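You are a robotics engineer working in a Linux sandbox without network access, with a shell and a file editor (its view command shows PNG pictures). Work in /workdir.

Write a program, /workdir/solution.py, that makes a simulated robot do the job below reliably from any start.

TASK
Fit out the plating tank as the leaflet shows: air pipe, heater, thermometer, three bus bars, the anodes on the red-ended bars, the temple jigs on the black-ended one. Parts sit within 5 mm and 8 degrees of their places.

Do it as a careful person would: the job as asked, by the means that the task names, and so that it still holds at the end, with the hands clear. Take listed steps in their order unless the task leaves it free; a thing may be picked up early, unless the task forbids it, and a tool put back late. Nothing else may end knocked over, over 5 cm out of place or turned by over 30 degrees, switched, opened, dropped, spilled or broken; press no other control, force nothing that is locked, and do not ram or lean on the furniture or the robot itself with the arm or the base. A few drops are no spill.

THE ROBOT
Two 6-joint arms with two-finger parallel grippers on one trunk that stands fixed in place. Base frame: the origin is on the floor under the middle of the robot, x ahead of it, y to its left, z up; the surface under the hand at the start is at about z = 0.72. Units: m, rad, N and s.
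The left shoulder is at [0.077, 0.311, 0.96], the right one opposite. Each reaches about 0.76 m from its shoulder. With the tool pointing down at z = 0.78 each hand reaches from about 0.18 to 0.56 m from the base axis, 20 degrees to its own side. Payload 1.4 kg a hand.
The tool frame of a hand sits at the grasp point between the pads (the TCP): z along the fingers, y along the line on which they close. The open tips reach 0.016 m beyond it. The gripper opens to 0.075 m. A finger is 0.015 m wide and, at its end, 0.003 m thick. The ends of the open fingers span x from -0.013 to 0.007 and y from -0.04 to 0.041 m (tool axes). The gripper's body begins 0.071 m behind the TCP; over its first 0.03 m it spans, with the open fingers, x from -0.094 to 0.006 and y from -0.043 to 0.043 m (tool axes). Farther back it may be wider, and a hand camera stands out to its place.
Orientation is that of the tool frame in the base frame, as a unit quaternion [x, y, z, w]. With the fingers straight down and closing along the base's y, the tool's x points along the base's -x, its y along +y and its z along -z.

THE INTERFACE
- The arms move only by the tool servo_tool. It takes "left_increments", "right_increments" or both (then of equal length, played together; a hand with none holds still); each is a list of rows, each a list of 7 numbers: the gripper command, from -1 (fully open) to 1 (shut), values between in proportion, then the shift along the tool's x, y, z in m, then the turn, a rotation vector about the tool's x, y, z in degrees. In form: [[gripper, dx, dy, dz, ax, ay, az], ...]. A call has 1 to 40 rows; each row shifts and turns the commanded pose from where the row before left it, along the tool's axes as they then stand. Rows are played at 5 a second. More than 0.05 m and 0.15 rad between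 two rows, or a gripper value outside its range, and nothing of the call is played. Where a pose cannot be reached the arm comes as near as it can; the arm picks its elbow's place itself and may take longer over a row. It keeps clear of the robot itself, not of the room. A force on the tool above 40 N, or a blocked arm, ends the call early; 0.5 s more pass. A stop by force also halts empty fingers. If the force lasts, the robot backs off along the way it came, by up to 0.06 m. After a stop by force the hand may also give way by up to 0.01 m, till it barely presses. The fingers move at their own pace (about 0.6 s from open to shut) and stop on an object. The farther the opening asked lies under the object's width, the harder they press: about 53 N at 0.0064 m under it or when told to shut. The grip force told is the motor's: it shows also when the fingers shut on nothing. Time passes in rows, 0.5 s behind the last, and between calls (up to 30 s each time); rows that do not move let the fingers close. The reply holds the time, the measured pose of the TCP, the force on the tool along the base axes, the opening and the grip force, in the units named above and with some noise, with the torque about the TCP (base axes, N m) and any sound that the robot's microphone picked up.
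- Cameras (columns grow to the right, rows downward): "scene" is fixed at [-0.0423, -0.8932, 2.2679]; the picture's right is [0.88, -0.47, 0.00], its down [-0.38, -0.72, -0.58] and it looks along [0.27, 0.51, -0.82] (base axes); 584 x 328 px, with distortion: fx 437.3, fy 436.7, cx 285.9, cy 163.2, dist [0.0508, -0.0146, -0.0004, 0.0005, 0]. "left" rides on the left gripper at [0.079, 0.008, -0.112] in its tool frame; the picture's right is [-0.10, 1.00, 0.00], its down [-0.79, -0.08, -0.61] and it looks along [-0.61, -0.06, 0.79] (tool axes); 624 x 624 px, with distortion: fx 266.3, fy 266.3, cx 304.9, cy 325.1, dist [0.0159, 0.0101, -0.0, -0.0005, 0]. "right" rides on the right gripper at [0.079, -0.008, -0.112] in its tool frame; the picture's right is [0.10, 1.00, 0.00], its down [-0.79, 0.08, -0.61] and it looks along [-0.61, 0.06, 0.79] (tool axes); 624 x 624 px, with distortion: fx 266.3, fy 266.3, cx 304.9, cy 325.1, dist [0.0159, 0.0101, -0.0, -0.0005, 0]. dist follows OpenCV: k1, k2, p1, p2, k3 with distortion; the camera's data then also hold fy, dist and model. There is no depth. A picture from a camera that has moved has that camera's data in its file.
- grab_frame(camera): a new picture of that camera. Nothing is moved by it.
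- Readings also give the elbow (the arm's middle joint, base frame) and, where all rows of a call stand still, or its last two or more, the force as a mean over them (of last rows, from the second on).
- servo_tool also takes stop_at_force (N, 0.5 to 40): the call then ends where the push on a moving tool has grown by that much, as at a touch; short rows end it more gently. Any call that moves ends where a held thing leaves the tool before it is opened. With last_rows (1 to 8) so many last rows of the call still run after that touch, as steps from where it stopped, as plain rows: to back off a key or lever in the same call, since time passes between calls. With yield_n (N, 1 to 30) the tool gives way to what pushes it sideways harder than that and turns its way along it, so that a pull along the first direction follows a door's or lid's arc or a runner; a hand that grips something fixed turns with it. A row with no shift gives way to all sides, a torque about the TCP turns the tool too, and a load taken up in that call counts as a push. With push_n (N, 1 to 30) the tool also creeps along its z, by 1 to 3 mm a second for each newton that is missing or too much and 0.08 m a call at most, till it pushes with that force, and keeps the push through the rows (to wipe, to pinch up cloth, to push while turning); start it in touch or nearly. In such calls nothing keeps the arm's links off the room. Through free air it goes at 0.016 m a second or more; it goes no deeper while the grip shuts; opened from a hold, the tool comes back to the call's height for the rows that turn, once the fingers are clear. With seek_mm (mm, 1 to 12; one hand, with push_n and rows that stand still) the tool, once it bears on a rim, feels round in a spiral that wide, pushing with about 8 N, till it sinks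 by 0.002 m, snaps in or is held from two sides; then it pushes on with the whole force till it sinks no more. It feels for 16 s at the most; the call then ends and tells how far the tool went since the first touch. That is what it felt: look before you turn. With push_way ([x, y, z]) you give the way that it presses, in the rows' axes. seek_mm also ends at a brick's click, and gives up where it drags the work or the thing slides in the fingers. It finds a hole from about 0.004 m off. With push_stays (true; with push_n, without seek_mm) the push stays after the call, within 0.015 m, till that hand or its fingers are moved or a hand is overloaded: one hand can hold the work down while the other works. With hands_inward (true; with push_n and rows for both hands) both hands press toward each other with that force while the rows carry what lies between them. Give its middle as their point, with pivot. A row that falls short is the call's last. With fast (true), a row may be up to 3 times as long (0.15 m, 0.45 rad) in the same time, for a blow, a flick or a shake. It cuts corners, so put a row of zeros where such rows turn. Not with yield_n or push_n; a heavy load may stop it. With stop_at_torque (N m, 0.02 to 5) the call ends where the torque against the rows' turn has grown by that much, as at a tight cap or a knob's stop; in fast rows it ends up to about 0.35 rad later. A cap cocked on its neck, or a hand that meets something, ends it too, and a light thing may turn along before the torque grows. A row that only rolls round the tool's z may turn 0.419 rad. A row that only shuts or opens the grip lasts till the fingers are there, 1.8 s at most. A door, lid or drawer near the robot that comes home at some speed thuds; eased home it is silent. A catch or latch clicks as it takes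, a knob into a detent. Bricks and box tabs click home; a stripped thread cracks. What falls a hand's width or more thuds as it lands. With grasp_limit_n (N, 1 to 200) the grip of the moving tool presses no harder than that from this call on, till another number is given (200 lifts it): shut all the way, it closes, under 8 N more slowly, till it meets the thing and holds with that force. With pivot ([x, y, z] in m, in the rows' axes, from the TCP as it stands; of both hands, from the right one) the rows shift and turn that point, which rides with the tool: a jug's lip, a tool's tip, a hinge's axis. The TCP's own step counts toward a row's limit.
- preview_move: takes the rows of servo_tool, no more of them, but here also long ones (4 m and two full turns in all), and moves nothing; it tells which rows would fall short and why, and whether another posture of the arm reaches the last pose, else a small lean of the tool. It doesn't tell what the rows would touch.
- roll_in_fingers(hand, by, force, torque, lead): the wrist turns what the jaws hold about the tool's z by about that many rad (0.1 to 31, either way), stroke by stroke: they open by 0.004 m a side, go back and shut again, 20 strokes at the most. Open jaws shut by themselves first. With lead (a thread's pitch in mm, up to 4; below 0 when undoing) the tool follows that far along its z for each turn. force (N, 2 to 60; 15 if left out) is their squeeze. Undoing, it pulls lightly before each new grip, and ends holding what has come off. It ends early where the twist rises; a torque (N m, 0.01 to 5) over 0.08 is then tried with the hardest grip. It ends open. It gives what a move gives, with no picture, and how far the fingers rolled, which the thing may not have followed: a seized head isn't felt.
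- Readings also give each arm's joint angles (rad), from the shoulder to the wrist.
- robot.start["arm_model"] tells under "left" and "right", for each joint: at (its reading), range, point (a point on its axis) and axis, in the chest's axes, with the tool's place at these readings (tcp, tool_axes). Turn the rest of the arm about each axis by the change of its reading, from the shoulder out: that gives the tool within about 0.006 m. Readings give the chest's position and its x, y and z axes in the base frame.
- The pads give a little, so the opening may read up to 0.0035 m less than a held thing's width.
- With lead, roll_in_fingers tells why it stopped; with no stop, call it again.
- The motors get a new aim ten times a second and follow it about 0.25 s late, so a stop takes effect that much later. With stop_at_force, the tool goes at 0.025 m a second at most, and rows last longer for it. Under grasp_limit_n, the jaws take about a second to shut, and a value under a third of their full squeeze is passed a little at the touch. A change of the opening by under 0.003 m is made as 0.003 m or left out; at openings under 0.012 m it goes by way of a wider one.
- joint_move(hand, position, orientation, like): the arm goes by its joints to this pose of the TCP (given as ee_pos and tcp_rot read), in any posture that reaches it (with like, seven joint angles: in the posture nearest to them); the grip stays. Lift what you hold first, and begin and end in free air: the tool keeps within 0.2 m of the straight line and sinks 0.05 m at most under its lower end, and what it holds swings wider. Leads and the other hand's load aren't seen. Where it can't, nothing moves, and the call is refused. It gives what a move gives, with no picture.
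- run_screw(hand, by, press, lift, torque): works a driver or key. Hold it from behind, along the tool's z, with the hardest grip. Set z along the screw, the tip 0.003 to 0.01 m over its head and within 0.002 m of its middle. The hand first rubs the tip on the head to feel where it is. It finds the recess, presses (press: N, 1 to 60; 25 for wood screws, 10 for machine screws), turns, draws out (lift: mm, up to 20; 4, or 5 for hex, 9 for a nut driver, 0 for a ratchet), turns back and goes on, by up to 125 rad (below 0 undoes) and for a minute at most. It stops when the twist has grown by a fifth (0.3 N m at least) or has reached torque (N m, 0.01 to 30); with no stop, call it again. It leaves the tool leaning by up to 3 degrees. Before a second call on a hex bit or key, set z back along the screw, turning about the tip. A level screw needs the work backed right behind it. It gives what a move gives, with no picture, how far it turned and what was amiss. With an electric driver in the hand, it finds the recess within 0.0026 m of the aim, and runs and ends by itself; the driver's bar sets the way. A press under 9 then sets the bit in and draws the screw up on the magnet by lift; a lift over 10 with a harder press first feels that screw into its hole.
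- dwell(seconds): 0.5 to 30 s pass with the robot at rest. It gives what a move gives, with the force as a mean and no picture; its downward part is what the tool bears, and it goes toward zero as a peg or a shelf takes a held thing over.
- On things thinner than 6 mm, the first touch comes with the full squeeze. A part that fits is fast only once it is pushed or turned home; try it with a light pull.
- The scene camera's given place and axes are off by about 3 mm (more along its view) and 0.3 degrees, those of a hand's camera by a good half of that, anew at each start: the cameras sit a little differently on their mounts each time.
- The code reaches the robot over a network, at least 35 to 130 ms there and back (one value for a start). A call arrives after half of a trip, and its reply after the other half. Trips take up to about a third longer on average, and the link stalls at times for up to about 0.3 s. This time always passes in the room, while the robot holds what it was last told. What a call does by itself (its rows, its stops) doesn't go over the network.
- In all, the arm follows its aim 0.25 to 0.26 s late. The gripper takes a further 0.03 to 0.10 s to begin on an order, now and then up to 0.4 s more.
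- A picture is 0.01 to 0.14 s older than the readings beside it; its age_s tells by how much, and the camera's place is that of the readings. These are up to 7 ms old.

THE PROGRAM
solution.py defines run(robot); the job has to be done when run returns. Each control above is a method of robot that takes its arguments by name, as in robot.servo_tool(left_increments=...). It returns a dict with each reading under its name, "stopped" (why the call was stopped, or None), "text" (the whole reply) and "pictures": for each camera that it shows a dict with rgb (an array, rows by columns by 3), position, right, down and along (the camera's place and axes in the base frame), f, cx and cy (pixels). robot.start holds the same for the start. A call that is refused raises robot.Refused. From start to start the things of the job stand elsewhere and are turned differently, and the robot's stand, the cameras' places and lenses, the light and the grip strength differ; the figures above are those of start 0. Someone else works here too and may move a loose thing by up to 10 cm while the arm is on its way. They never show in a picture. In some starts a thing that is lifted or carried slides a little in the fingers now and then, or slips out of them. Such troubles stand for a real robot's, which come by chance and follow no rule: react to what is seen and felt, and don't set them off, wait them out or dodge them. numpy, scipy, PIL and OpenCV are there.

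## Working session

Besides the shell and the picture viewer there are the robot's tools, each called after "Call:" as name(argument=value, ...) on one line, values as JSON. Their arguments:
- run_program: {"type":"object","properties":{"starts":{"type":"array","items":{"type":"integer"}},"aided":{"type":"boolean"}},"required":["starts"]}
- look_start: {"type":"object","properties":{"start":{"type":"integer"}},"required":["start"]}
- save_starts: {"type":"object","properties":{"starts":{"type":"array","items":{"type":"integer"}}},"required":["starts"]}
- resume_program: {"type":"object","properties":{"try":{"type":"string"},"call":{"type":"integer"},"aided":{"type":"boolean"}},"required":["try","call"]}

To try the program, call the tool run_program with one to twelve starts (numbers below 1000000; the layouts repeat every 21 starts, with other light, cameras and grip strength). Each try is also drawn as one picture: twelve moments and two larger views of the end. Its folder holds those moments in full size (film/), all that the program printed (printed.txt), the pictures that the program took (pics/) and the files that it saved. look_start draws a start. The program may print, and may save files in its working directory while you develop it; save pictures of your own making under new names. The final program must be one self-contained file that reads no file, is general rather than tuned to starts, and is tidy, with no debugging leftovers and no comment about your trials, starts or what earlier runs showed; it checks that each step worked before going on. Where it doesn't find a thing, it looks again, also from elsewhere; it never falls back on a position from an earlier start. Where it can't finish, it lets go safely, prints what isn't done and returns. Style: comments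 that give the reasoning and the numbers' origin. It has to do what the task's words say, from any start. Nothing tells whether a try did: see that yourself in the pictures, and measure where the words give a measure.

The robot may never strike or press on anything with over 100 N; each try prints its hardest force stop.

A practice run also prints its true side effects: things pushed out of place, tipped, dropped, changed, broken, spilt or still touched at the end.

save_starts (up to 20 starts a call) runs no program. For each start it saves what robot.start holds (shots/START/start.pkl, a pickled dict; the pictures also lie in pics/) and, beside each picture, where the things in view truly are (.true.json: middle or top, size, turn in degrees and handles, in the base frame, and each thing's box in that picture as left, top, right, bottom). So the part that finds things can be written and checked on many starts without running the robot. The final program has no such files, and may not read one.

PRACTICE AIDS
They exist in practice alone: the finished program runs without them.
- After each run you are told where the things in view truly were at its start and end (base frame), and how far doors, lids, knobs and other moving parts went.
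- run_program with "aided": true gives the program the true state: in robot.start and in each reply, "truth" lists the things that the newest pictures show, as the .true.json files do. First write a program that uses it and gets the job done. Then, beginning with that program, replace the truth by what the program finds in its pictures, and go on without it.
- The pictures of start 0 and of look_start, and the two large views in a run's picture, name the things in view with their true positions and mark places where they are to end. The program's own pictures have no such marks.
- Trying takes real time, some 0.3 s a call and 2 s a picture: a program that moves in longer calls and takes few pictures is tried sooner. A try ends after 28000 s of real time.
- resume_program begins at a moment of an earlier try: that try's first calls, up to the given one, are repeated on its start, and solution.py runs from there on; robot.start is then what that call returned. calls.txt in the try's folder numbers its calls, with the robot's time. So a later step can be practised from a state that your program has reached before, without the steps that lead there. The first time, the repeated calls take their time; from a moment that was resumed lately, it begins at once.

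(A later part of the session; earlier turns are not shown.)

```bash
cd /workdir && cat src/10_geometry.py src/20_models.py src/25_kinds.py
```

```text
import collections
import functools
import itertools

import cv2
import numpy as np
from scipy.linalg import block_diag
from scipy.spatial import ConvexHull, cKDTree
from scipy.spatial.transform import Rotation

MM = 1e-3
TABLE = 0.72


# ---------------------------------------------------------------- rigid poses

def pose(R=np.eye(3), p=(0, 0, 0)):
    M = np.eye(4)
    M[:3, :3], M[:3, 3] = R, p
    return M


def shift(x=0.0, y=0.0, z=0.0):
    """A pure shift, in millimetres."""
    return pose(p=np.array([x, y, z]) * MM)


def rot(vector):
    return cv2.Rodrigues(np.asarray(vector, float))[0]


def rotvec(R):
    return Rotation.from_matrix(R[:3, :3]).as_rotvec()


def turn(axis, degrees):
    """A pure turn about 'x', 'y' or 'z'."""
    return pose(rot(np.eye(3)["xyz".index(axis)] * np.radians(degrees)))


def inv(M):
    return pose(M[:3, :3].T, -M[:3, :3].T @ M[:3, 3])


def apply(M, points):
    return np.asarray(points) @ M[:3, :3].T + M[:3, 3]


def unit(v):
    return v / np.maximum(np.linalg.norm(v, axis=-1, keepdims=True), 1e-12)


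def screw(x):
    """The pose reached by the small motion x = (shift, turn); for one motion or many."""
    v, w = x[..., :3], x[..., 3:]
    M = np.zeros(x.shape[:-1] + (4, 4))
    M[..., :3, :3], M[..., 3, 3] = Rotation.from_rotvec(w).as_matrix(), 1
    M[..., :3, 3] = v + np.cross(w, v / 2 + np.cross(w, v) / 6)
    return M


def adjoint(M):
    """The matrix that takes a small motion from M's own frame to the frame outside."""
    A = np.kron(np.eye(2), M[:3, :3])
    A[:3, 3:] = np.cross(M[:3, 3], M[:3, :3].T).T
    return A


def between(A, B, share):
    """The pose that share of the straight way from A to B."""
    D = inv(A) @ B
    return A @ pose(rot(share * rotvec(D)), share * D[:3, 3])


def slack(x, y, z, about_x, about_y, about_z):
    """Standard deviations of a pose, given in mm and degrees."""
    return np.r_[np.array([x, y, z]) * MM, np.radians([about_x, about_y, about_z])]


def angle_between(A, B):
    return np.degrees(np.linalg.norm(rotvec(A[:3, :3].T @ B[:3, :3])))


def distance(A, B):
    return np.linalg.norm(A[:3, 3] - B[:3, 3])


def yaw_of(M):
    return np.degrees(np.arctan2(M[1, 0], M[0, 0]))


def on_table(x, y, yaw):
    return pose(p=(x, y, TABLE)) @ turn("z", yaw)


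# --------------------------------------------------------------------- shapes

class Solid:
    """The convex hull of some points (mm), with sample points along its edges.

    A sample is (point, tangent, radius, two face normals). Its radius is zero on a
    crease; on a cylinder it is the signed way from the axis out to the outline."""

    def __init__(self, points, creases=True):
        self.corners = np.array(points, float) * MM
        planes = ConvexHull(self.corners).equations
        first = [i for i, p in enumerate(planes) if (planes[:i, :3] @ p[:3] < 1 - 1e-7).all()]
        self.planes = planes[first]
        self.samples = []
        if creases:
            on = np.abs(self.corners @ self.planes[:, :3].T + self.planes[:, 3]) < 1e-7
            for i, j in itertools.combinations(range(len(on)), 2):
                faces = self.planes[on[i] & on[j], :3]
                if len(faces) == 2:
                    self.samples += line(points[i], points[j], 0, *faces)


def line(a, b, radius=0, n1=(0, 0, 0), n2=(0, 0, 0), step=2.5):
    a, b = np.array(a, float), np.array(b, float)
    count = max(1, int(np.linalg.norm(b - a) / step + 0.37))
    return [np.r_[(a + (b - a) * (k + 0.5) / count) * MM, unit(b - a), radius * MM, n1, n2]
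            for k in range(count)]


def spokes(axis, count):
    e1 = unit(np.cross(axis, np.eye(3)[np.argmin(np.abs(axis) + [0, 0.01, 0.02])]))
    t = np.arange(count)[:, None] * 2 * np.pi / count
    return np.cos(t) * e1 + np.sin(t) * np.cross(axis, e1)


def circle(centre, radius, axis=(0, 0, 1)):
    return [np.r_[(np.array(centre) + radius * e) * MM, np.cross(axis, e), np.zeros(7)]
            for e in spokes(np.array(axis, float), max(10, int(2.6 * radius + 0.37)))]


def ball(centre, radius):
    """Outline samples of a sphere: from any side, some of them make up its lower half."""
    return [np.r_[np.array(centre) * MM, unit(e + [0, 0, rise]), radius * MM, np.zeros(6)]
            for rise in (-0.8, 0, 0.8) for e in spokes(np.array([0, 0, 1.0]), 6)]


def box(x, y, z, creases=True):
    return Solid(list(itertools.product(x, y, z)), creases)


def prism(x, outline, creases=True):
    """An outline in (y, z), drawn out from x[0] to x[1]."""
    return Solid([(a, y, z) for a in x for y, z in outline], creases)


def rod(a, b, radius, rims=""):
    a, b = np.array(a, float), np.array(b, float)
    axis = unit(b - a)
    solid = Solid([end + radius * e for end in (a, b) for e in spokes(axis, 10)], False)
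    solid.samples = line(a, b, radius) + line(a, b, -radius)
    if "a" in rims:
        solid.samples += circle(a, radius, -axis)
    if "b" in rims:
        solid.samples += circle(b, radius, axis)
    return solid


class Shape:
    """A union of solids, plus marks: edge samples that belong to no solid."""

    def __init__(self, solids, marks=()):
        self.solids = solids
        self.planes = np.tile([0, 0, 1.0, -1e3], (len(solids), 12, 1))
        for row, solid in zip(self.planes, solids):
            row[:len(solid.planes)] = solid.planes
        self.centres = np.array([s.corners.mean(0) for s in solids])
        self.radii = np.array([np.linalg.norm(s.corners - c, axis=1).max()
                               for s, c in zip(solids, self.centres)])
        self.corners = np.vstack([s.corners for s in solids])
        samples = np.array([x for s in solids for x in s.samples] + list(marks)).reshape(-1, 13)
        # A seam between two flush solids is no edge. Of the four quadrants round
        # a true edge, one (convex) or three (concave) are filled.
        p, n1, n2 = samples[:, :3], samples[:, 7:10], samples[:, 10:]
        a, b = unit(n1 - n2), unit(n1 + n2)
        side1 = unit(n1 - n2 * (n1 * n2).sum(1, keepdims=True)) - 0.3 * n2
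        side2 = unit(n2 - n1 * (n1 * n2).sum(1, keepdims=True)) - 0.3 * n1
        filled = sum((self.depth(p + 0.2 * MM * d) < 0).astype(int) for d in (side1, side2, b))
        self.samples = samples[(filled % 2 == 0) | ~a.any(1), :7]
        self.probes = np.vstack([samples[::2, [0, 1, 2, 6]], np.c_[self.corners, 0 * self.corners[:, 0]]])
        self.low, self.high = self.corners.min(0), self.corners.max(0)
        self.centre, self.size = (self.low + self.high) / 2, np.linalg.norm(self.high - self.low) / 2

    def depth(self, points):
        """A lower bound of each point's distance from the shape; below zero inside."""
        planes = self.planes.transpose(1, 0, 2).reshape(-1, 4)
        d = planes[:, :3] @ points.T + planes[:, 3:]
        return d.reshape(12, len(self.solids), len(points)).max(0).min(0)

    def hides(self, eye, points, grow=-0.25 * MM):
        """Which of the points this shape hides from the eye (all in its own frame)."""
        rays, to = points - eye, self.centres - eye
        t = np.clip(rays @ to.T / (rays * rays).sum(1, keepdims=True), 0, 1)
        miss = (to * to).sum(1) - 2 * t * (rays @ to.T) + t * t * (rays * rays).sum(1, keepdims=True)
        i, s = np.nonzero(miss < (self.radii + abs(grow)) ** 2)
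        slope = np.einsum("nfk,nk->nf", self.planes[s, :, :3], rays[i])
        t = -(self.planes[..., :3] @ eye + self.planes[..., 3] - grow)[s] / np.where(slope == 0, 1e-12, slope)
        enter = np.where(slope < 0, t, 0).max(1)
        leave = np.where(slope >= 0, t, 1).min(1)
        hidden = np.zeros(len(points), bool)
        hidden[i[np.maximum(enter, 0) < np.minimum(leave, 1)]] = True
        return hidden


def clearance(these, those, enough=20 * MM):
    """The narrowest gap between two lists of (shape, pose), counted up to enough."""
    least = enough
    for (a, A), (b, B) in itertools.product(these, those):
        if np.linalg.norm(apply(A, a.centre) - apply(B, b.centre)) > a.size + b.size + least:
            continue
        for probe, solid, M in ((a, b, inv(B) @ A), (b, a, inv(A) @ B)):
            points, radius = apply(M, probe.probes[:, :3]), np.abs(probe.probes[:, 3])
            near = np.maximum(solid.low - points, points - solid.high).max(1) < least + radius
            if near.any():
                least = min(least, (solid.depth(points[near]) - radius[near]).min())
    return least
# --------------------------------------------------------- models of the things
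#
# All sizes are in mm. They were measured by fitting these very models to hand-camera
# pictures from many sides, and are good to about 0.3 mm. In every thing's own frame x
# runs along its long side to the robot's right, y away from the robot and z up.

def both(low, high):
    """A range and its mirror image."""
    return (low, high), (-low, -high)


def tank_shape():
    """Walls with three chamfered notches at each end, two sockets, six studs on the floor."""
    solids, marks = [box((-125, 125), (-75, 75), (0, 7.8))], []
    for s in (-1, 1):
        end = (s * 125, s * 133)
        solids += [box((-125, 125), (s * 75, s * 83), (0, 118)), box(end, (-83, 83), (0, 110)),
                   box((s * 99, s * 125), (15, 36.8), (102, 118))]
        for t in (-1, 1):
            for outline in ([(3.6, 110), (3.6, 116), (5.6, 118), (42.4, 118), (44.4, 116), (44.4, 110)],
                            [(51.6, 110), (51.6, 116), (53.6, 118), (83, 118), (83, 110)]):
                solids.append(prism(end, [(t * y, z) for y, z in outline]))
        marks += circle((s * 111, 26, 118), 6.7 if s < 0 else 3.4)
        stud = [(0, 7.8), (0, 12.8), (3.5, 17.7), (7, 17.7), (7, 7.8)]
        solids += [prism((x - 6, x + 6), [(s * (30.3 + a), z) for a, z in stud]) for x in (-50, 50)]
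        solids.append(Solid([(s * (86.2 + a), y, z) for y in (-8, 8) for a, z in stud]))
    return Shape(solids, marks)


def stand_shape(half_length):
    """Two rails, as thick as a bus bar, on four posts."""
    post = half_length - 7.5
    solids = [box((-half_length, half_length), (-59.7, 59.7), (0, 11.5))]
    for y in (-35, 35):
        solids.append(box((-post, post), (y - 3, y + 3), (102.4, 117.5)))
        solids += [box(x, (y - 7.7, y + 7.7), (11.5, 119.7)) for x in both(post, half_length - 0.2)]
    return Shape(solids)


def holder_shape():
    solids = [box((-54.8, 54.8), (-29.8, 29.8), (0, 11.6)), box((-47.3, 47.3), (-15.8, 15.8), (82.1, 103.7))]
    return Shape(solids + [box(x, (-15.8, 15.8), (11.6, 103.7)) for x in both(47.3, 54.8)])


def rest_shape():
    solids = [box((-104, 104), (-43.7, 43.7), (0, 4.6))]
    for x in both(96, 104):
        solids.append(box(x, (-43.7, 43.7), (4.6, 12.3)))
        solids += [box(x, y, (12.3, 17.9)) for y in both(5.4, 24.6) + both(35.4, 43.7)]
    return Shape(solids)


def hook(strap):
    """Tab, bridge, strap and chamfered lip. The origin is where the bridge rests on a bar."""
    x = (-8.9, 8.9)
    return [box(x, (-2.8, 2.8), (3, 27.8)), box(x, (-6.9, 6.9), (0, 3)), box(x, (4, 6.9), (-strap, 0)),
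            prism(x, [(-4, 0), (-6.9, 0), (-6.9, -13.8), (-4, -8.8)])]


def upright(low, high, radius, rims="", x=0, y=0):
    return rod((x, y, low), (x, y, high), radius, rims)


def pipe_shape():
    """A flat loop, its origin under the middle, and a riser with a collar."""
    runs = [(-80, 24, 80, 24), (-108, -24, 80, -24), (-80, -24, -80, 24), (80, -24, 80, 24)]
    riser = [(5.1, 118.8, 4.9, ""), (118.8, 142, 7.9, "ab"), (142, 154.3, 3.5, "b")]
    return Shape([rod((a, b, 5.1), (c, d, 5.1), 4.9) for a, b, c, d in runs]
                 + [upright(*piece, x=-108, y=-24) for piece in riser])


def bar_shape(hook_place=None):
    """A flat bar with end caps. Two white rings, 25 mm apart, mark each hook's place."""
    solids = [box((-136, 136), (-2.9, 2.9), (-7.7, 7.7))]
    solids += [box(x, (-5.6, 5.6), (-9.3, 9.3)) for x in both(136, 159.3)]
    ring, marks = [(-3.1, -7.7), (-3.1, 7.9), (3.1, 7.9), (3.1, -7.7)], []
    for s, edge in itertools.product((-1, 1), (-13.5, -11.5, 11.5, 13.5) if hook_place else ()):
        for a, b, step in zip(ring, ring[1:], (4, 1, 4)):
            marks += line((s * hook_place + edge, *a), (s * hook_place + edge, *b), step=step)
    return Shape(solids, marks)


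def finger_shape(s):
    """A wedge with a straight edge on the camera's side, and its slide; the pad is at y = 0."""
    tip, middle, root = ([(x, s * y, z) for x in (back, 6) for y in (0, thick)]
                         for z, back, thick in ((16, -5, 2.5), (-30, -33, 12), (-62, -62, 23)))
    return Shape([Solid(tip + middle), Solid(middle + root),
                  box((-92, 8), (-s * 35, s * 23), (-74, -66)), box((-92, 8), (0, s * 23), (-66, -61))])


TANK = tank_shape()
ANODE_STAND = stand_shape(82)
JIG_STAND = stand_shape(74)
HOLDER = holder_shape()
BAR_REST = rest_shape()
PIPE = pipe_shape()
HEATER = Shape([upright(0, 29.6, 11.9, "ab"), upright(29.6, 36, 6.9, "b"), upright(-80, 0, 5.8)],
               ball((0, 0, -80), 5.8))
THERMOMETER = Shape([upright(0, 14, 7.8, "a"), upright(14, 27.8, 13.3, "ab"), upright(-83.3, 0, 2.7)],
                    ball((0, 0, -83.3), 2.7))
BAR, RED_BAR, BLACK_BAR = bar_shape(), bar_shape(50), bar_shape(60)
ANODE = Shape(hook(46) + [box((-24.8, 24.8), (6.9, 11.6), (-93.7, -22.1))])
JIG = Shape(hook(93.6) + [rod((-52, 8.1, z), (52, 8.1, z), 1.1) for z in -38.4 - 16 * np.arange(4)])

# The hand, in the tool frame: fingers, body with motor and wrist, camera on its stick.
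FINGERS = finger_shape(1), finger_shape(-1)
PALM = Shape([box((-94, 9), (-44, 44), (-90, -71)), rod((-44, 0, -90), (-44, 0, -200), 31)])
CAMERA = Shape([rod((-15, 0, -125), (79, 0, -118), 12), box((66, 99), (-21, 21), (-135, -104))])
LIMB = Shape([rod((-20, 0, 0), (280, 0, 0), 38)])  # upper arm or forearm

# The furniture, in the base frame: the table, the leaflet on its bench at the back, and
# the shelf that carries the robot's arms.
FURNITURE = Shape([box((280, 950), (-750, 600), (680, 720)), box((685, 950), (-320, 180), (720, 845)),
                   Solid([(x, y, z) for y in (-290, 150) for x, z in ((690, 840), (950, 840), (885, 1110))]),
                   box((-50, 165), (-430, 430), (850, 895))])


def hand_shapes(tool, opening):
    return [(PALM, tool), (FINGERS[0], tool @ shift(y=opening / 2)), (FINGERS[1], tool @ shift(y=-opening / 2))]


def hand_at(point, azimuth, tilt):
    """The tool at a point (mm), its fingers leaning from straight down toward the azimuth.

    The fingers close level, and the camera is on the side that they point away from."""
    return shift(*point) @ turn("z", azimuth) @ turn("y", 180 - tilt)
# ------------------------------------------------- how each part is handled

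class Kind:
    """Lengths are in mm, in the part's own frame.

    The pads close on width at point, from one of the azimuths. way_out leads from the
    seat up into free air and way_in back down. Their rows are (u, v, height, step): a
    place to stop at and the length of the steps that lead there. u counts away from the
    fixture's middle. tips are the points that have to be right on the way. Let go, the
    part tilts by hang and has so much play in its seat. Where the reach is short, it may
    lean toward the robot by one of the leans, about a point pivots[n] below it at stop n.
    Where room is short, the pads may tip it toward the robot by one of the skews as they close."""

    def __init__(self, point, width, azimuths, way_out, way_in, tips, play, hang=0, leans=(0,), pivots=(), skews=(0,)):
        self.width, self.opening = width, width + 16
        self.way_out, self.way_in, self.tips = way_out, way_in, np.array(tips) * MM
        self.play, self.hang, self.leans, self.pivots, self.skews = play, hang, leans, pivots, skews
        self.grips = np.array([hand_at(point, azimuth, tilt) for azimuth in azimuths for tilt in range(10, 58, 3)])


def straight(*stops):
    return [(0, 0, height, step) for height, step in stops]


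def rod_kind(width):
    """Heater and thermometer reach 86 mm into holes with under a millimetre to spare."""
    return Kind((0, 0, 21), width, range(0, 360, 10), straight((0, 0), (9, 3), (96, 8)),
                straight((108, 0), (93, 3), (76, 2.5), (0, 8)), [(0, 0, -85)], slack(0.5, 0.5, 0.3, 1, 1, 0.1))


def hook_kind(way_down, tip, hang, **leaning):
    """A hook passes its bar a little behind its seat, so that strap and plate clear it,
    and is drawn in before its lip, which is 14 mm long, gets there."""
    return Kind((0, 0, 21.5), 17.8, (90,), [(0, 0, 0, 0), (0, 0, 16, 4), (0, 3, 26, 5), (0, 3, 106, 12)],
                way_down + [(0, 0.5, 22, 5), (0, 0, 0, 3)], [tip], slack(2, 0.6, 0.3, 1, 0.3, 1), hang, **leaning)


KINDS = {
    "air pipe": Kind((-108, -24, 130), 15.8, range(0, 360, 10), straight((0, 0), (25, 8)),
                     straight((125, 0), (60, 12), (20, 8), (0, 3)), [(-80, -24, 0), (80, 24, 0)],
                     slack(1.2, 1.2, 0.3, 0.7, 0.3, 0.8)),
    "heater": rod_kind(23.8),
    "thermometer": rod_kind(26.6),
    # The far bar lies beyond the reach of an upright hand. Leaning, it still finds its
    # notches by their chamfers, and it rights itself when let go.
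    "bus bar": Kind((0, 0, 6), 5.8, (0, 180), straight((0, 0), (12, 4), (45, 12)),
                    straight((45, 0), (17, 5), (0, 3)), [(-129, 0, -8), (129, 0, -8)],
                    slack(2, 0.7, 0.3, 1.5, 0.1, 0.3), leans=range(0, 35, 2), pivots=(5, 5, 5), skews=(0, 6, 12)),
    "anode": hook_kind([(0, 3.5, 110, 0), (0, 3.5, 42, 10)], (0, 0, -10), -3.7,
                       leans=(0, 4, 8, 12), pivots=(110,)),
    # A jig's wires would graze the heater's head or the dial: it comes down 10 mm farther in.
    "jig": hook_kind([(-10, 2, 114, 0), (-10, 2, 102, 3), (-10, 2, 86, 3), (-10, 1.5, 44, 10)], (0, 5, -50), -1.5),
}
```

```bash
cd /workdir && cat src/30_vision.py src/40_linkage.py src/50_belief.py
```

```text
# --------------------------------------------------------------------- vision

BINS = 12  # edge directions, 15 degrees apart


def camera_pose(picture):
    axes = np.array([picture["right"], picture["down"], picture["along"]], float).T
    return pose(Rotation.from_matrix(axes).as_matrix(), picture["position"])


class View:
    """One undistorted picture with its edge points and the pose of its camera."""

    def __init__(self, picture):
        rgb = picture["rgb"]
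        self.height, self.width = rgb.shape[:2]
        self.f = np.array([picture["f"], picture.get("fy", picture["f"])])
        self.c = np.array([picture["cx"], picture["cy"]])
        K = np.array([[self.f[0], 0, self.c[0]], [0, self.f[1], self.c[1]], [0, 0, 1]])
        mx, my = cv2.initUndistortRectifyMap(K, np.array(picture.get("dist", np.zeros(5)), float),
                                             None, K, (self.width, self.height), cv2.CV_32FC1)
        self.rgb = cv2.remap(rgb.astype(np.float32), mx, my, cv2.INTER_CUBIC,
                             borderMode=cv2.BORDER_REPLICATE).clip(1, 255)
        self.usable = (mx > 3) & (my > 3) & (mx < self.width - 4) & (my < self.height - 4)
        self.pose = camera_pose(picture)
        self._find_edges()
        self._gaps, self._maps = None, {}

    def _find_edges(self):
        # The square root evens out the contrast of dark and bright things. Colour is
        # grainier than brightness, so it is smoothed more and counts for less.
        root = np.sqrt(self.rgb)
        grey = root @ np.float32([0.3, 0.55, 0.15])
        layers = [(grey, 0.8), (0.7 * (root[..., 0] - root[..., 1]), 1.1),
                  (0.5 * (root[..., 2] - grey), 1.1)]
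        xx = yy = xy = 0
        for layer, sigma in layers:
            layer = cv2.GaussianBlur(layer, (0, 0), sigma)
            gx, gy = cv2.Scharr(layer, -1, 1, 0) / 32, cv2.Scharr(layer, -1, 0, 1) / 32
            xx, yy, xy = xx + gx * gx, yy + gy * gy, xy + gx * gy
        power = np.sqrt((xx + yy + np.hypot(xx - yy, 2 * xy)) / 2)
        angle = np.arctan2(2 * cv2.blur(xy, (3, 3)), cv2.blur(xx - yy, (3, 3))) / 2
        nx, ny = np.cos(angle), np.sin(angle)
        x, y = np.meshgrid(np.arange(self.width, dtype=np.float32), np.arange(self.height, dtype=np.float32))
        ahead, behind = (cv2.remap(power, x + s * nx, y + s * ny, cv2.INTER_CUBIC) for s in (1, -1))
        floor = max(2.8 * np.median(power), 0.05)  # most pixels show grain alone
        peak = (power > ahead) & (power >= behind) & (power > floor) & self.usable
        off = 0.5 * (behind - ahead)[peak] / (behind + ahead - 2 * power)[peak]
        self.edge_xy = np.c_[x[peak] + off * nx[peak], y[peak] + off * ny[peak]]
        self.edge_angle = angle[peak]
        self.edge_weight = np.minimum(power[peak] / (3 * floor), 1)
        self.tree = cKDTree(self._key(self.edge_xy, self.edge_angle))

    @staticmethod
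    def _key(xy, angle):
        """Place and direction as one point, so that 15 degrees count as 2.5 pixels."""
        return np.c_[xy, 5 * np.cos(2 * angle), 5 * np.sin(2 * angle)]

    def match(self, xy, normal, within):
        """For each model point: way to the nearest like edge along the normal, and its weight."""
        angle = np.arctan2(normal[:, 1], normal[:, 0])
        gap, i = self.tree.query(self._key(xy, angle), distance_upper_bound=within + 3)
        i = np.where(np.isfinite(gap), i, 0)
        good = np.isfinite(gap) & (np.cos(2 * (self.edge_angle[i] - angle)) > 0.72)
        return ((self.edge_xy[i] - xy) * normal).sum(1), good * self.edge_weight[i]

    def response(self, sigma):
        """Per direction, how near an edge is, less the local mean so that clutter earns nothing."""
        if self._gaps is None:
            x, y = np.round(self.edge_xy).astype(int).T
            self._gaps = []
            for k in range(BINS):
                near = (np.cos(2 * (self.edge_angle - k * np.pi / BINS)) > 0.88) & (self.edge_weight > 0.45)
                free = np.ones((self.height, self.width), np.uint8)
                free[y[near], x[near]] = 0
                self._gaps.append(np.minimum(cv2.distanceTransform(free, cv2.DIST_L2, 3), 99))
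        if sigma not in self._maps:
            maps = [np.exp(np.float32(-0.5 / sigma ** 2) * gap * gap) for gap in self._gaps]
            self._maps[sigma] = np.array([(m - cv2.blur(m, (41, 41))) * self.usable for m in maps])
        return self._maps[sigma]

    def pixels(self, camera_points):
        return camera_points[..., :2] / np.maximum(camera_points[..., 2:], 1e-3) * self.f + self.c

    def project(self, points):
        return self.pixels(apply(inv(self.pose), points))

    def inside(self, xy):
        x, y = np.round(xy.clip(-1, 9999)).astype(int).T
        within = (x >= 0) & (y >= 0) & (x < self.width) & (y < self.height)
        return within & self.usable[y * within, x * within]

    def outline(self, samples):
        """Camera-frame points, their pixels and their normals, for samples (point, tangent, radius)."""
        to_camera = inv(self.pose)
        p, t = apply(to_camera, samples[:, :3]), samples[:, 3:6] @ to_camera[:3, :3].T
        p = p + samples[:, 6:7] * unit(np.cross(t, p))
        along = t[:, :2] * p[:, 2:] - p[:, :2] * t[:, 2:]
        return p, self.pixels(p), unit(along[:, ::-1] * [-1, 1])

    def visible(self, things, others=()):
        """The edge samples of the things (shape, pose) that this view shows, in the room's frame."""
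        samples = np.vstack([moved(shape.samples, M) for shape, M in things])
        p, xy, _ = self.outline(samples)
        tangent = samples[:, 3:6] @ self.pose[:3, :3]
        slant = np.linalg.norm(np.cross(tangent, unit(p)), axis=1)
        # Samples crowd together on far or foreshortened edges: keep one per 2 pixels or so.
        spacing = 2.5 * MM * slant * self.f[0] / np.maximum(p[:, 2], 1e-3)
        keep = (p[:, 2] > 0.02) & self.inside(xy) & (np.arange(len(p)) * 0.618 % 1 < spacing / 2)
        samples, points = samples[keep], apply(self.pose, p[keep])
        keep = ~self.hidden(points, things) & ~self.hidden(points, others, 0.5 * MM)
        return samples[keep]

    def hidden(self, points, things, grow=-0.25 * MM):
        hidden = np.zeros(len(points), bool)
        eye = self.pose[:3, 3]
        ways = unit(points - eye)
        for shape, M in things:
            centre = apply(M, shape.centre) - eye
            ahead = np.maximum(ways @ centre, 0)
            near = ~hidden & (centre @ centre - ahead ** 2 < shape.size ** 2)
            if near.any():
                hidden[near] = shape.hides(apply(inv(M), eye), apply(inv(M), points[near]), grow)
        return hidden

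    def support(self, samples):
        """The share of the samples that have an edge within about a pixel."""
        if not len(samples):
            return 0.0
        _, xy, normal = self.outline(samples)
        gap, weight = self.match(xy, normal, 1.5)
        return float(np.mean(np.exp(-0.5 * (gap / 0.8) ** 2) * (weight > 0)))

    def slopes(self, samples, frame):
        """Pixels and normals of the samples, and their gain along the normal per small motion of frame."""
        p, xy, normal = self.outline(samples)
        to_frame = inv(frame) @ self.pose
        pull = np.c_[normal * self.f, -(normal * (xy - self.c)).sum(1)] / p[:, 2:] @ to_frame[:3, :3].T
        return xy, normal, np.c_[pull, np.cross(apply(to_frame, p), pull)]

    def fit(self, samples, frame, spread, x, scale):
        """The motion of frame that lays the samples on edges, and its covariance.

        spread is the motion's covariance beforehand, x a guess good to scale pixels."""
        prior, local = np.linalg.inv(spread), moved(samples, inv(frame))
        for scale in [s for s in (6, 3, 1.5) if s < 2 * scale] + [0.7]:
            for _ in range(5):
                M = frame @ screw(x)
                xy, normal, J = self.slopes(moved(local, M), M)
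                gap, weight = self.match(xy, normal, 2.5 * scale)
                # Neighbouring samples share their errors, so each counts for a fifth.
                weight = 0.2 * weight / (1 + (gap / scale) ** 2) ** 2 / scale ** 2
                information = J.T * weight @ J + prior
                step = np.linalg.solve(information, J.T @ (weight * gap) - prior @ x)
                x = x + step
                if np.abs(J @ step).max() < 0.1 * scale:
                    break
        return x, np.linalg.inv(information)

    def guesses(self, samples, frame, spread, count, budget=6000, within=np.inf):
        """The likeliest motions of frame as (score, motion, pixels to which it is good).

        They come from a grid over 2.5 standard deviations, laid out along the motions
        that show most in the picture and as fine as the budget allows. within says to
        how many pixels the frame's place in the picture is known already."""
        J, root = self.slopes(samples, frame)[2], np.linalg.cholesky(spread)
        axes = root @ np.linalg.eigh(root.T @ J.T @ J @ root)[1]
        # A motion may show in a few edges alone, such as the ends of a bar: go by those.
        gains, step = 0.6 * np.percentile(np.abs(J @ axes), 96, axis=0) + 1e-9, 2.0
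        ranges = 1 / np.hypot(1 / gains, 1 / within)
        if ranges.max() < 1.2:
            return [(0.0, np.zeros(6), 1.5)]
        while np.prod(2 * (2.5 * ranges // step) + 1) > 2 * budget:
            step *= 1.4
        grid = np.stack(np.meshgrid(*[np.arange(-n, n + 1) for n in 2.5 * ranges // step]), -1).reshape(-1, 6)
        grid = grid[np.linalg.norm(grid * step / ranges, axis=1) < 2.7]
        motions = grid * step / gains @ axes.T
        scores = self.scores(moved(samples, inv(frame)), frame @ screw(motions), self.response(0.6 * step))
        return [(scores[i], motions[i], 0.7 * step) for i in best_apart(scores, grid, 2.5, count)]

    def fine_guesses(self, samples, frame, spread, within):
        """The same, with a finer grid round each coarse guess."""
        result = []
        for score, x, scale in self.guesses(samples, frame, spread, 4, within=within):
            if scale > 2:
                there = frame @ screw(x)
                score, more, scale = self.guesses(moved(samples, there @ inv(frame)), there, spread, 1,
                                                  3000, 0.8 * scale)[0]
                x = x + more
            result.append((x, scale))
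        return result

    def scores(self, samples, poses, maps):
        """For many poses at once, how well a thing's samples meet edges."""
        samples = samples[::len(samples) // 150 + 1]
        p = self.outline(moved(samples, poses[len(poses) // 2]))[0]
        p = apply(inv(poses[len(poses) // 2]) @ self.pose, p)
        ends = np.vstack([p, p + MM * samples[:, 3:6]])
        ends = np.c_[ends, np.ones(len(ends))].T.astype(np.float32)
        lens = np.array([[self.f[0], 0, self.c[0]], [0, self.f[1], self.c[1]], [0, 0, 1]]) @ inv(self.pose)[:3]
        result, n = [], len(p)
        for batch in np.array_split((lens @ poses).astype(np.float32), len(poses) // 500 + 1):
            x, y, z = (batch.reshape(-1, 4) @ ends).reshape(len(batch), 3, -1).transpose(1, 0, 2)
            x, y = x / z.clip(1e-3), y / z.clip(1e-3)
            k = np.rint(np.arctan2(x[:, n:] - x[:, :n], y[:, :n] - y[:, n:]) * (BINS / np.pi)).astype(int) % BINS
            x, y = (np.rint(a[:, :n].clip(0, size - 1)).astype(int) for a, size in ((x, self.width), (y, self.height)))
            result.append(maps[k, y, x].mean(1))
        return np.concatenate(result)

    def colours(self, points, others=()):
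        """The colours at those of the points that can be seen."""
        xy = self.project(points)
        x, y = np.round(xy[self.inside(xy) & ~self.hidden(points, others)]).astype(int).T
        return self.rgb[y, x]


def moved(samples, M):
    return np.c_[apply(M, samples[:, :3]), samples[:, 3:6] @ M[:3, :3].T, samples[:, 6]]


def best_apart(scores, grid, gap, count):
    """Indices of the best scores whose grid points lie at least gap apart."""
    scores, chosen = scores.copy(), []
    while len(chosen) < count and np.isfinite(scores.max()):
        chosen.append(int(scores.argmax()))
        scores[np.linalg.norm(grid - grid[chosen[-1]], axis=1) < gap] = -np.inf
    return chosen
# ----------------------------------------------------------------- kinematics

def tool_pose(reading, side):
    return pose(Rotation.from_quat(reading[side + "_tcp_rot"]).as_matrix(), reading[side + "_ee_pos"])


class Linkage:
    """One arm in closed form. Its angles are azimuth, three pitches (down is positive),
    wrist yaw and roll; all are zero with the arm stretched out straight ahead."""

    AXES = "zyyyzx"
    JOINTS = [0, 1, 3, 4, 5, 6]  # the third of the seven listed joints is rigid
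    TOOL_AXES = np.array([[0, 0, 1.0], [0, 1, 0], [-1, 0, 0]])

    def __init__(self, start, side):
        model = {key: np.array(value) for key, value in start["arm_model"][side].items()}
        chest = np.array(start["chest position"])
        point, axis = model["point"][self.JOINTS] + chest, unit(model["axis"][self.JOINTS])
        tool = pose(Rotation.from_matrix(model["tool_axes"].T).as_matrix(), model["tcp"] + chest)
        wrist = point[5] + axis[5] * ((point[4] - point[5]) @ axis[5])
        self.base = np.r_[point[0, :2], point[1, 2]]
        self.lengths = np.linalg.norm(np.diff([self.base, *point[1:4], wrist], axis=0), axis=1)
        self.wrist = apply(inv(tool), wrist)
        self.at_start = self.angles(tool)
        self.signs = np.sign((self.chain(self.at_start)[2] * axis).sum(1))
        self.zero = model["at"][self.JOINTS] - self.signs * self.at_start
        self.limits = np.sort((model["range"][self.JOINTS].T - self.zero) * self.signs, axis=0)

    def chain(self, q):
        """The tool's pose, and a point on each joint's axis with its direction."""
        R, p, points, axes = np.eye(3), self.base, [], []
        for angle, name, length in zip(q, self.AXES, [*self.lengths, 0, 0]):
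            k = "xyz".index(name)
            points.append(p)
            axes.append(R[:, k])
            R = R @ rot(np.eye(3)[k] * angle)
            p = p + length * R[:, 0]
        R = R @ self.TOOL_AXES
        return pose(R, p - R @ self.wrist), np.array(points), np.array(axes)

    def tool(self, q):
        return self.chain(q)[0]

    def jacobian(self, q):
        """Shift and turn of the tool, in base axes, for each joint."""
        tool, points, axes = self.chain(q)
        return np.vstack([np.cross(axes, tool[:3, 3] - points).T, axes.T])

    def solve(self, tools):
        """Elbow-up angles for one pose or many, and the length left before the arm is straight."""
        offset, upper, fore, link = self.lengths
        R = tools[..., :3, :3]
        x, y, z = np.moveaxis(tools[..., :3, 3] + R @ self.wrist - self.base, -1, 0)
        azimuth = np.arctan2(y, x)
        c, s = np.cos(azimuth), np.sin(azimuth)
        along = R[..., 2]
        out, across = along[..., 0] * c + along[..., 1] * s, along[..., 1] * c - along[..., 0] * s
        pitch, yaw = np.arctan2(-along[..., 2], out), np.arcsin(across.clip(-1, 1))
        yaw_axis = np.stack([np.sin(pitch) * c, np.sin(pitch) * s, np.cos(pitch)], -1)
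        roll = np.arctan2((R[..., 1] * yaw_axis).sum(-1), -(R[..., 0] * yaw_axis).sum(-1))
        r, z = np.hypot(x, y) - offset - link * np.cos(pitch), z + link * np.sin(pitch)
        span = np.hypot(r, z)
        elbow = np.arccos(((span ** 2 - upper ** 2 - fore ** 2) / (2 * upper * fore)).clip(-1, 1))
        shoulder = -np.arctan2(z, r) - np.arctan2(fore * np.sin(elbow), upper + fore * np.cos(elbow))
        return np.stack([azimuth, shoulder, elbow, pitch - shoulder - elbow, yaw, roll], -1), upper + fore - span

    def angles(self, tools):
        return self.solve(tools)[0]

    def readings(self, q):
        """The seven joint readings that belong to these angles."""
        return np.insert(self.zero + self.signs * q, 2, 0.0)
# --------------------------------------------------------------------- belief
#
# The hands lie millimetres and degrees from where the motors say, and the fits are to a
# millimetre. So one Kalman filter holds all that is uncertain: each arm's errors, the
# camera mounts, and the pose of every thing relative to whatever carries it. A picture
# measures a thing relative to a camera and so corrects everything between the two.

class Belief:
    def __init__(self):
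        self.cov, self.frames = np.zeros((0, 0)), []

    def enrol(self, frame, sigmas):
        first = len(self.cov)
        self.cov = block_diag(self.cov, np.diag(sigmas ** 2))
        self.frames.append(frame)
        return slice(first, len(self.cov))

    def spread(self, J):
        return J @ self.cov @ J.T

    def update(self, J, spread, change, narrowed):
        """Learn that J @ error, with covariance spread so far, is change with covariance narrowed."""
        gain = np.linalg.solve(spread, J @ self.cov).T
        self.cov = self.cov - gain @ (spread - narrowed) @ gain.T
        self.cov = (self.cov + self.cov.T) / 2
        for frame in self.frames:
            frame.correct(gain[frame.slot] @ change)

    def fade(self, slot, keep, root):
        """Keep that share of what is known about these errors, and add fresh ones: root's columns."""
        scale = np.ones(len(self.cov))
        scale[slot] = keep
        self.cov = self.cov * scale * scale[:, None]
        self.cov[slot, slot] += root @ root.T

    def save(self):
        return self.cov, [frame.value for frame in self.frames]

    def restore(self, saved):
        self.cov = saved[0]
        for frame, value in zip(self.frames, saved[1]):
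            frame.value = value


class Frame:
    """An uncertain pose (its value) relative to a parent frame, or to the base."""

    def __init__(self, belief, parent, value, sigmas):
        self.belief, self.parent, self.value = belief, parent, value
        self.slot = belief.enrol(self, sigmas)

    @property
    def pose(self):
        return self.parent.pose @ self.value if self.parent else self.value

    def jacobian(self):
        """How this frame moves in the base frame with each error that the belief holds."""
        J = self.parent.jacobian() if self.parent else np.zeros((6, len(self.belief.cov)))
        J[:, self.slot] = adjoint(self.pose)
        return J

    def relative_to(self, other):
        """The same, for its motion against another frame and in its own axes."""
        return adjoint(inv(self.pose)) @ (self.jacobian() - (other.jacobian() if other else 0))

    def correct(self, error):
        self.value = self.value @ screw(error)

    def loosen(self, sigmas, axes=np.eye(4)):
        """It may have moved by so much along and about these axes, given in its own frame."""
        self.belief.fade(self.slot, 1, adjoint(axes) * sigmas)

    def assume(self, parent, value, sigmas):
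        """Forget all about it and start from a guess."""
        self.parent, self.value = parent, value
        self.belief.fade(self.slot, 0, np.diag(sigmas))

    def hand_to(self, parent):
        """From now on it rides on another frame."""
        change = np.eye(len(self.belief.cov))
        change[self.slot] = self.relative_to(parent)
        self.belief.cov = self.belief.spread(change)
        self.parent, self.value = parent, inv(parent.pose) @ self.pose if parent else self.pose


class Links(Frame):
    """The tool's pose as the links really stand. Its value is a list of joint errors (rad):
    fixed offsets, give under gravity, and play that changes as each joint moves.

    The figures are this type of arm's, from hand-camera pictures in many postures."""

    OFFSET = np.array([0.005, 0.006, 0.005, 0.04, 0.02, 0.05])
    GIVE = np.array([0, 1.2, 1.4, 5.3, 14.7, 0]) * 1e-3  # per N m
    GIVE_SPREAD = np.array([0.01, 0.3, 0.4, 1, 2.5, 4]) * 1e-3
    PLAY = np.array([0.003, 0.0022, 0.0015, 0.0025, 0.0025, 0.002])
    NOSE_UP = 0.95  # degrees: the readings allow for the mean sag

    def __init__(self, belief, linkage):
        shoulder = Frame(belief, None, pose(p=linkage.base) @ turn("y", -self.NOSE_UP), slack(1, 1, 1, 0.17, 0.17, 0.05))
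        super().__init__(belief, shoulder, np.r_[np.zeros(6), self.GIVE, np.zeros(6)],
                         np.r_[self.OFFSET, self.GIVE_SPREAD, self.PLAY])
        self.linkage, self.q = linkage, linkage.at_start
        self._terms, self._cached = self.terms(self.q), (None, None, None)
        # The readings are true in position, despite the offsets, with the tool pointing
        # down in the middle of its range.
        self.lever = linkage.jacobian(linkage.angles(hand_at((440, linkage.base[1] / MM, 850), 0, 0)))[:3]

    def terms(self, q):
        # Rough masses (kg) at elbow, wrist and gripper: their scale is part of the give.
        tool, points, axes = self.linkage.chain(q)
        torque = np.zeros(6)
        for place, mass, joints in ((points[2], 1.0, 2), (points[3], 0.6, 3), (points[4], 0.6, 4),
                                    (apply(tool, (-0.044, 0, -0.09)), 0.7, 6)):
            torque[:joints] += (np.cross(place - points, (0, 0, -9.8 * mass)) * axes).sum(1)[:joints]
        return np.hstack([np.eye(6), np.diag(torque), np.eye(6)])

    def read(self, q):
        """Take new motor angles. Play is taken up within about a degree of travel."""
        keep = np.exp(-np.abs(q - self.q) / 0.02)
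        self.q, self._terms = q, self.terms(q)
        self.shake(keep)

    def shake(self, keep=0.0, size=1.0):
        self.value = np.r_[self.value[:12], keep * self.value[12:]]
        self.belief.fade(slice(self.slot.stop - 6, self.slot.stop), keep,
                         np.diag(size * self.PLAY * np.sqrt(1 - keep ** 2)))

    @property
    def root(self):
        """Takes the linkage's own base frame to the true one."""
        return self.parent.pose @ pose(p=-self.linkage.base - self.lever @ self.value[:6])

    def chain(self):
        """The tool's true pose, and a point on each joint's axis with its direction."""
        if self._cached[0] is not self.value or self._cached[1] is not self.q:
            root, (tool, points, axes) = self.root, self.linkage.chain(self.q + self._terms @ self.value)
            self._cached = self.value, self.q, (root @ tool, apply(root, points), axes @ root[:3, :3].T)
        return self._cached[2]

    @property
    def pose(self):
        return self.chain()[0]

    def jacobian(self):
        _, points, axes = self.chain()
        J = self.parent.jacobian()
        J[:, self.slot] = np.c_[np.cross(points, axes), axes].T @ self._terms
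        J[:3, self.slot.start:self.slot.start + 6] -= self.lever
        return J

    def correct(self, error):
        self.value = self.value + error

    def motors_for(self, tool):
        """The motor angles that put the links at this pose."""
        q = self.linkage.angles(inv(self.root) @ tool)
        return q - self.terms(q - self._terms @ self.value) @ self.value

    def margin(self, tools):
        """How far the poses are inside the arm's range. A degree at a joint counts as 3 mm."""
        q, spare = self.linkage.solve(inv(self.root) @ tools)
        q = q - self.value[:6]
        room = np.minimum(q - self.linkage.limits[0], self.linkage.limits[1] - q).min(-1)
        return np.minimum(spare, 3 * MM * np.degrees(room))

    def nearest(self, q):
        """The nearest link angles that are 2 degrees inside the range, with the elbow still bent."""
        low, high = self.linkage.limits + self.value[:6] + np.radians([[2], [-2]])
        low[2] = np.radians(12)
        return q.clip(low, high)
```

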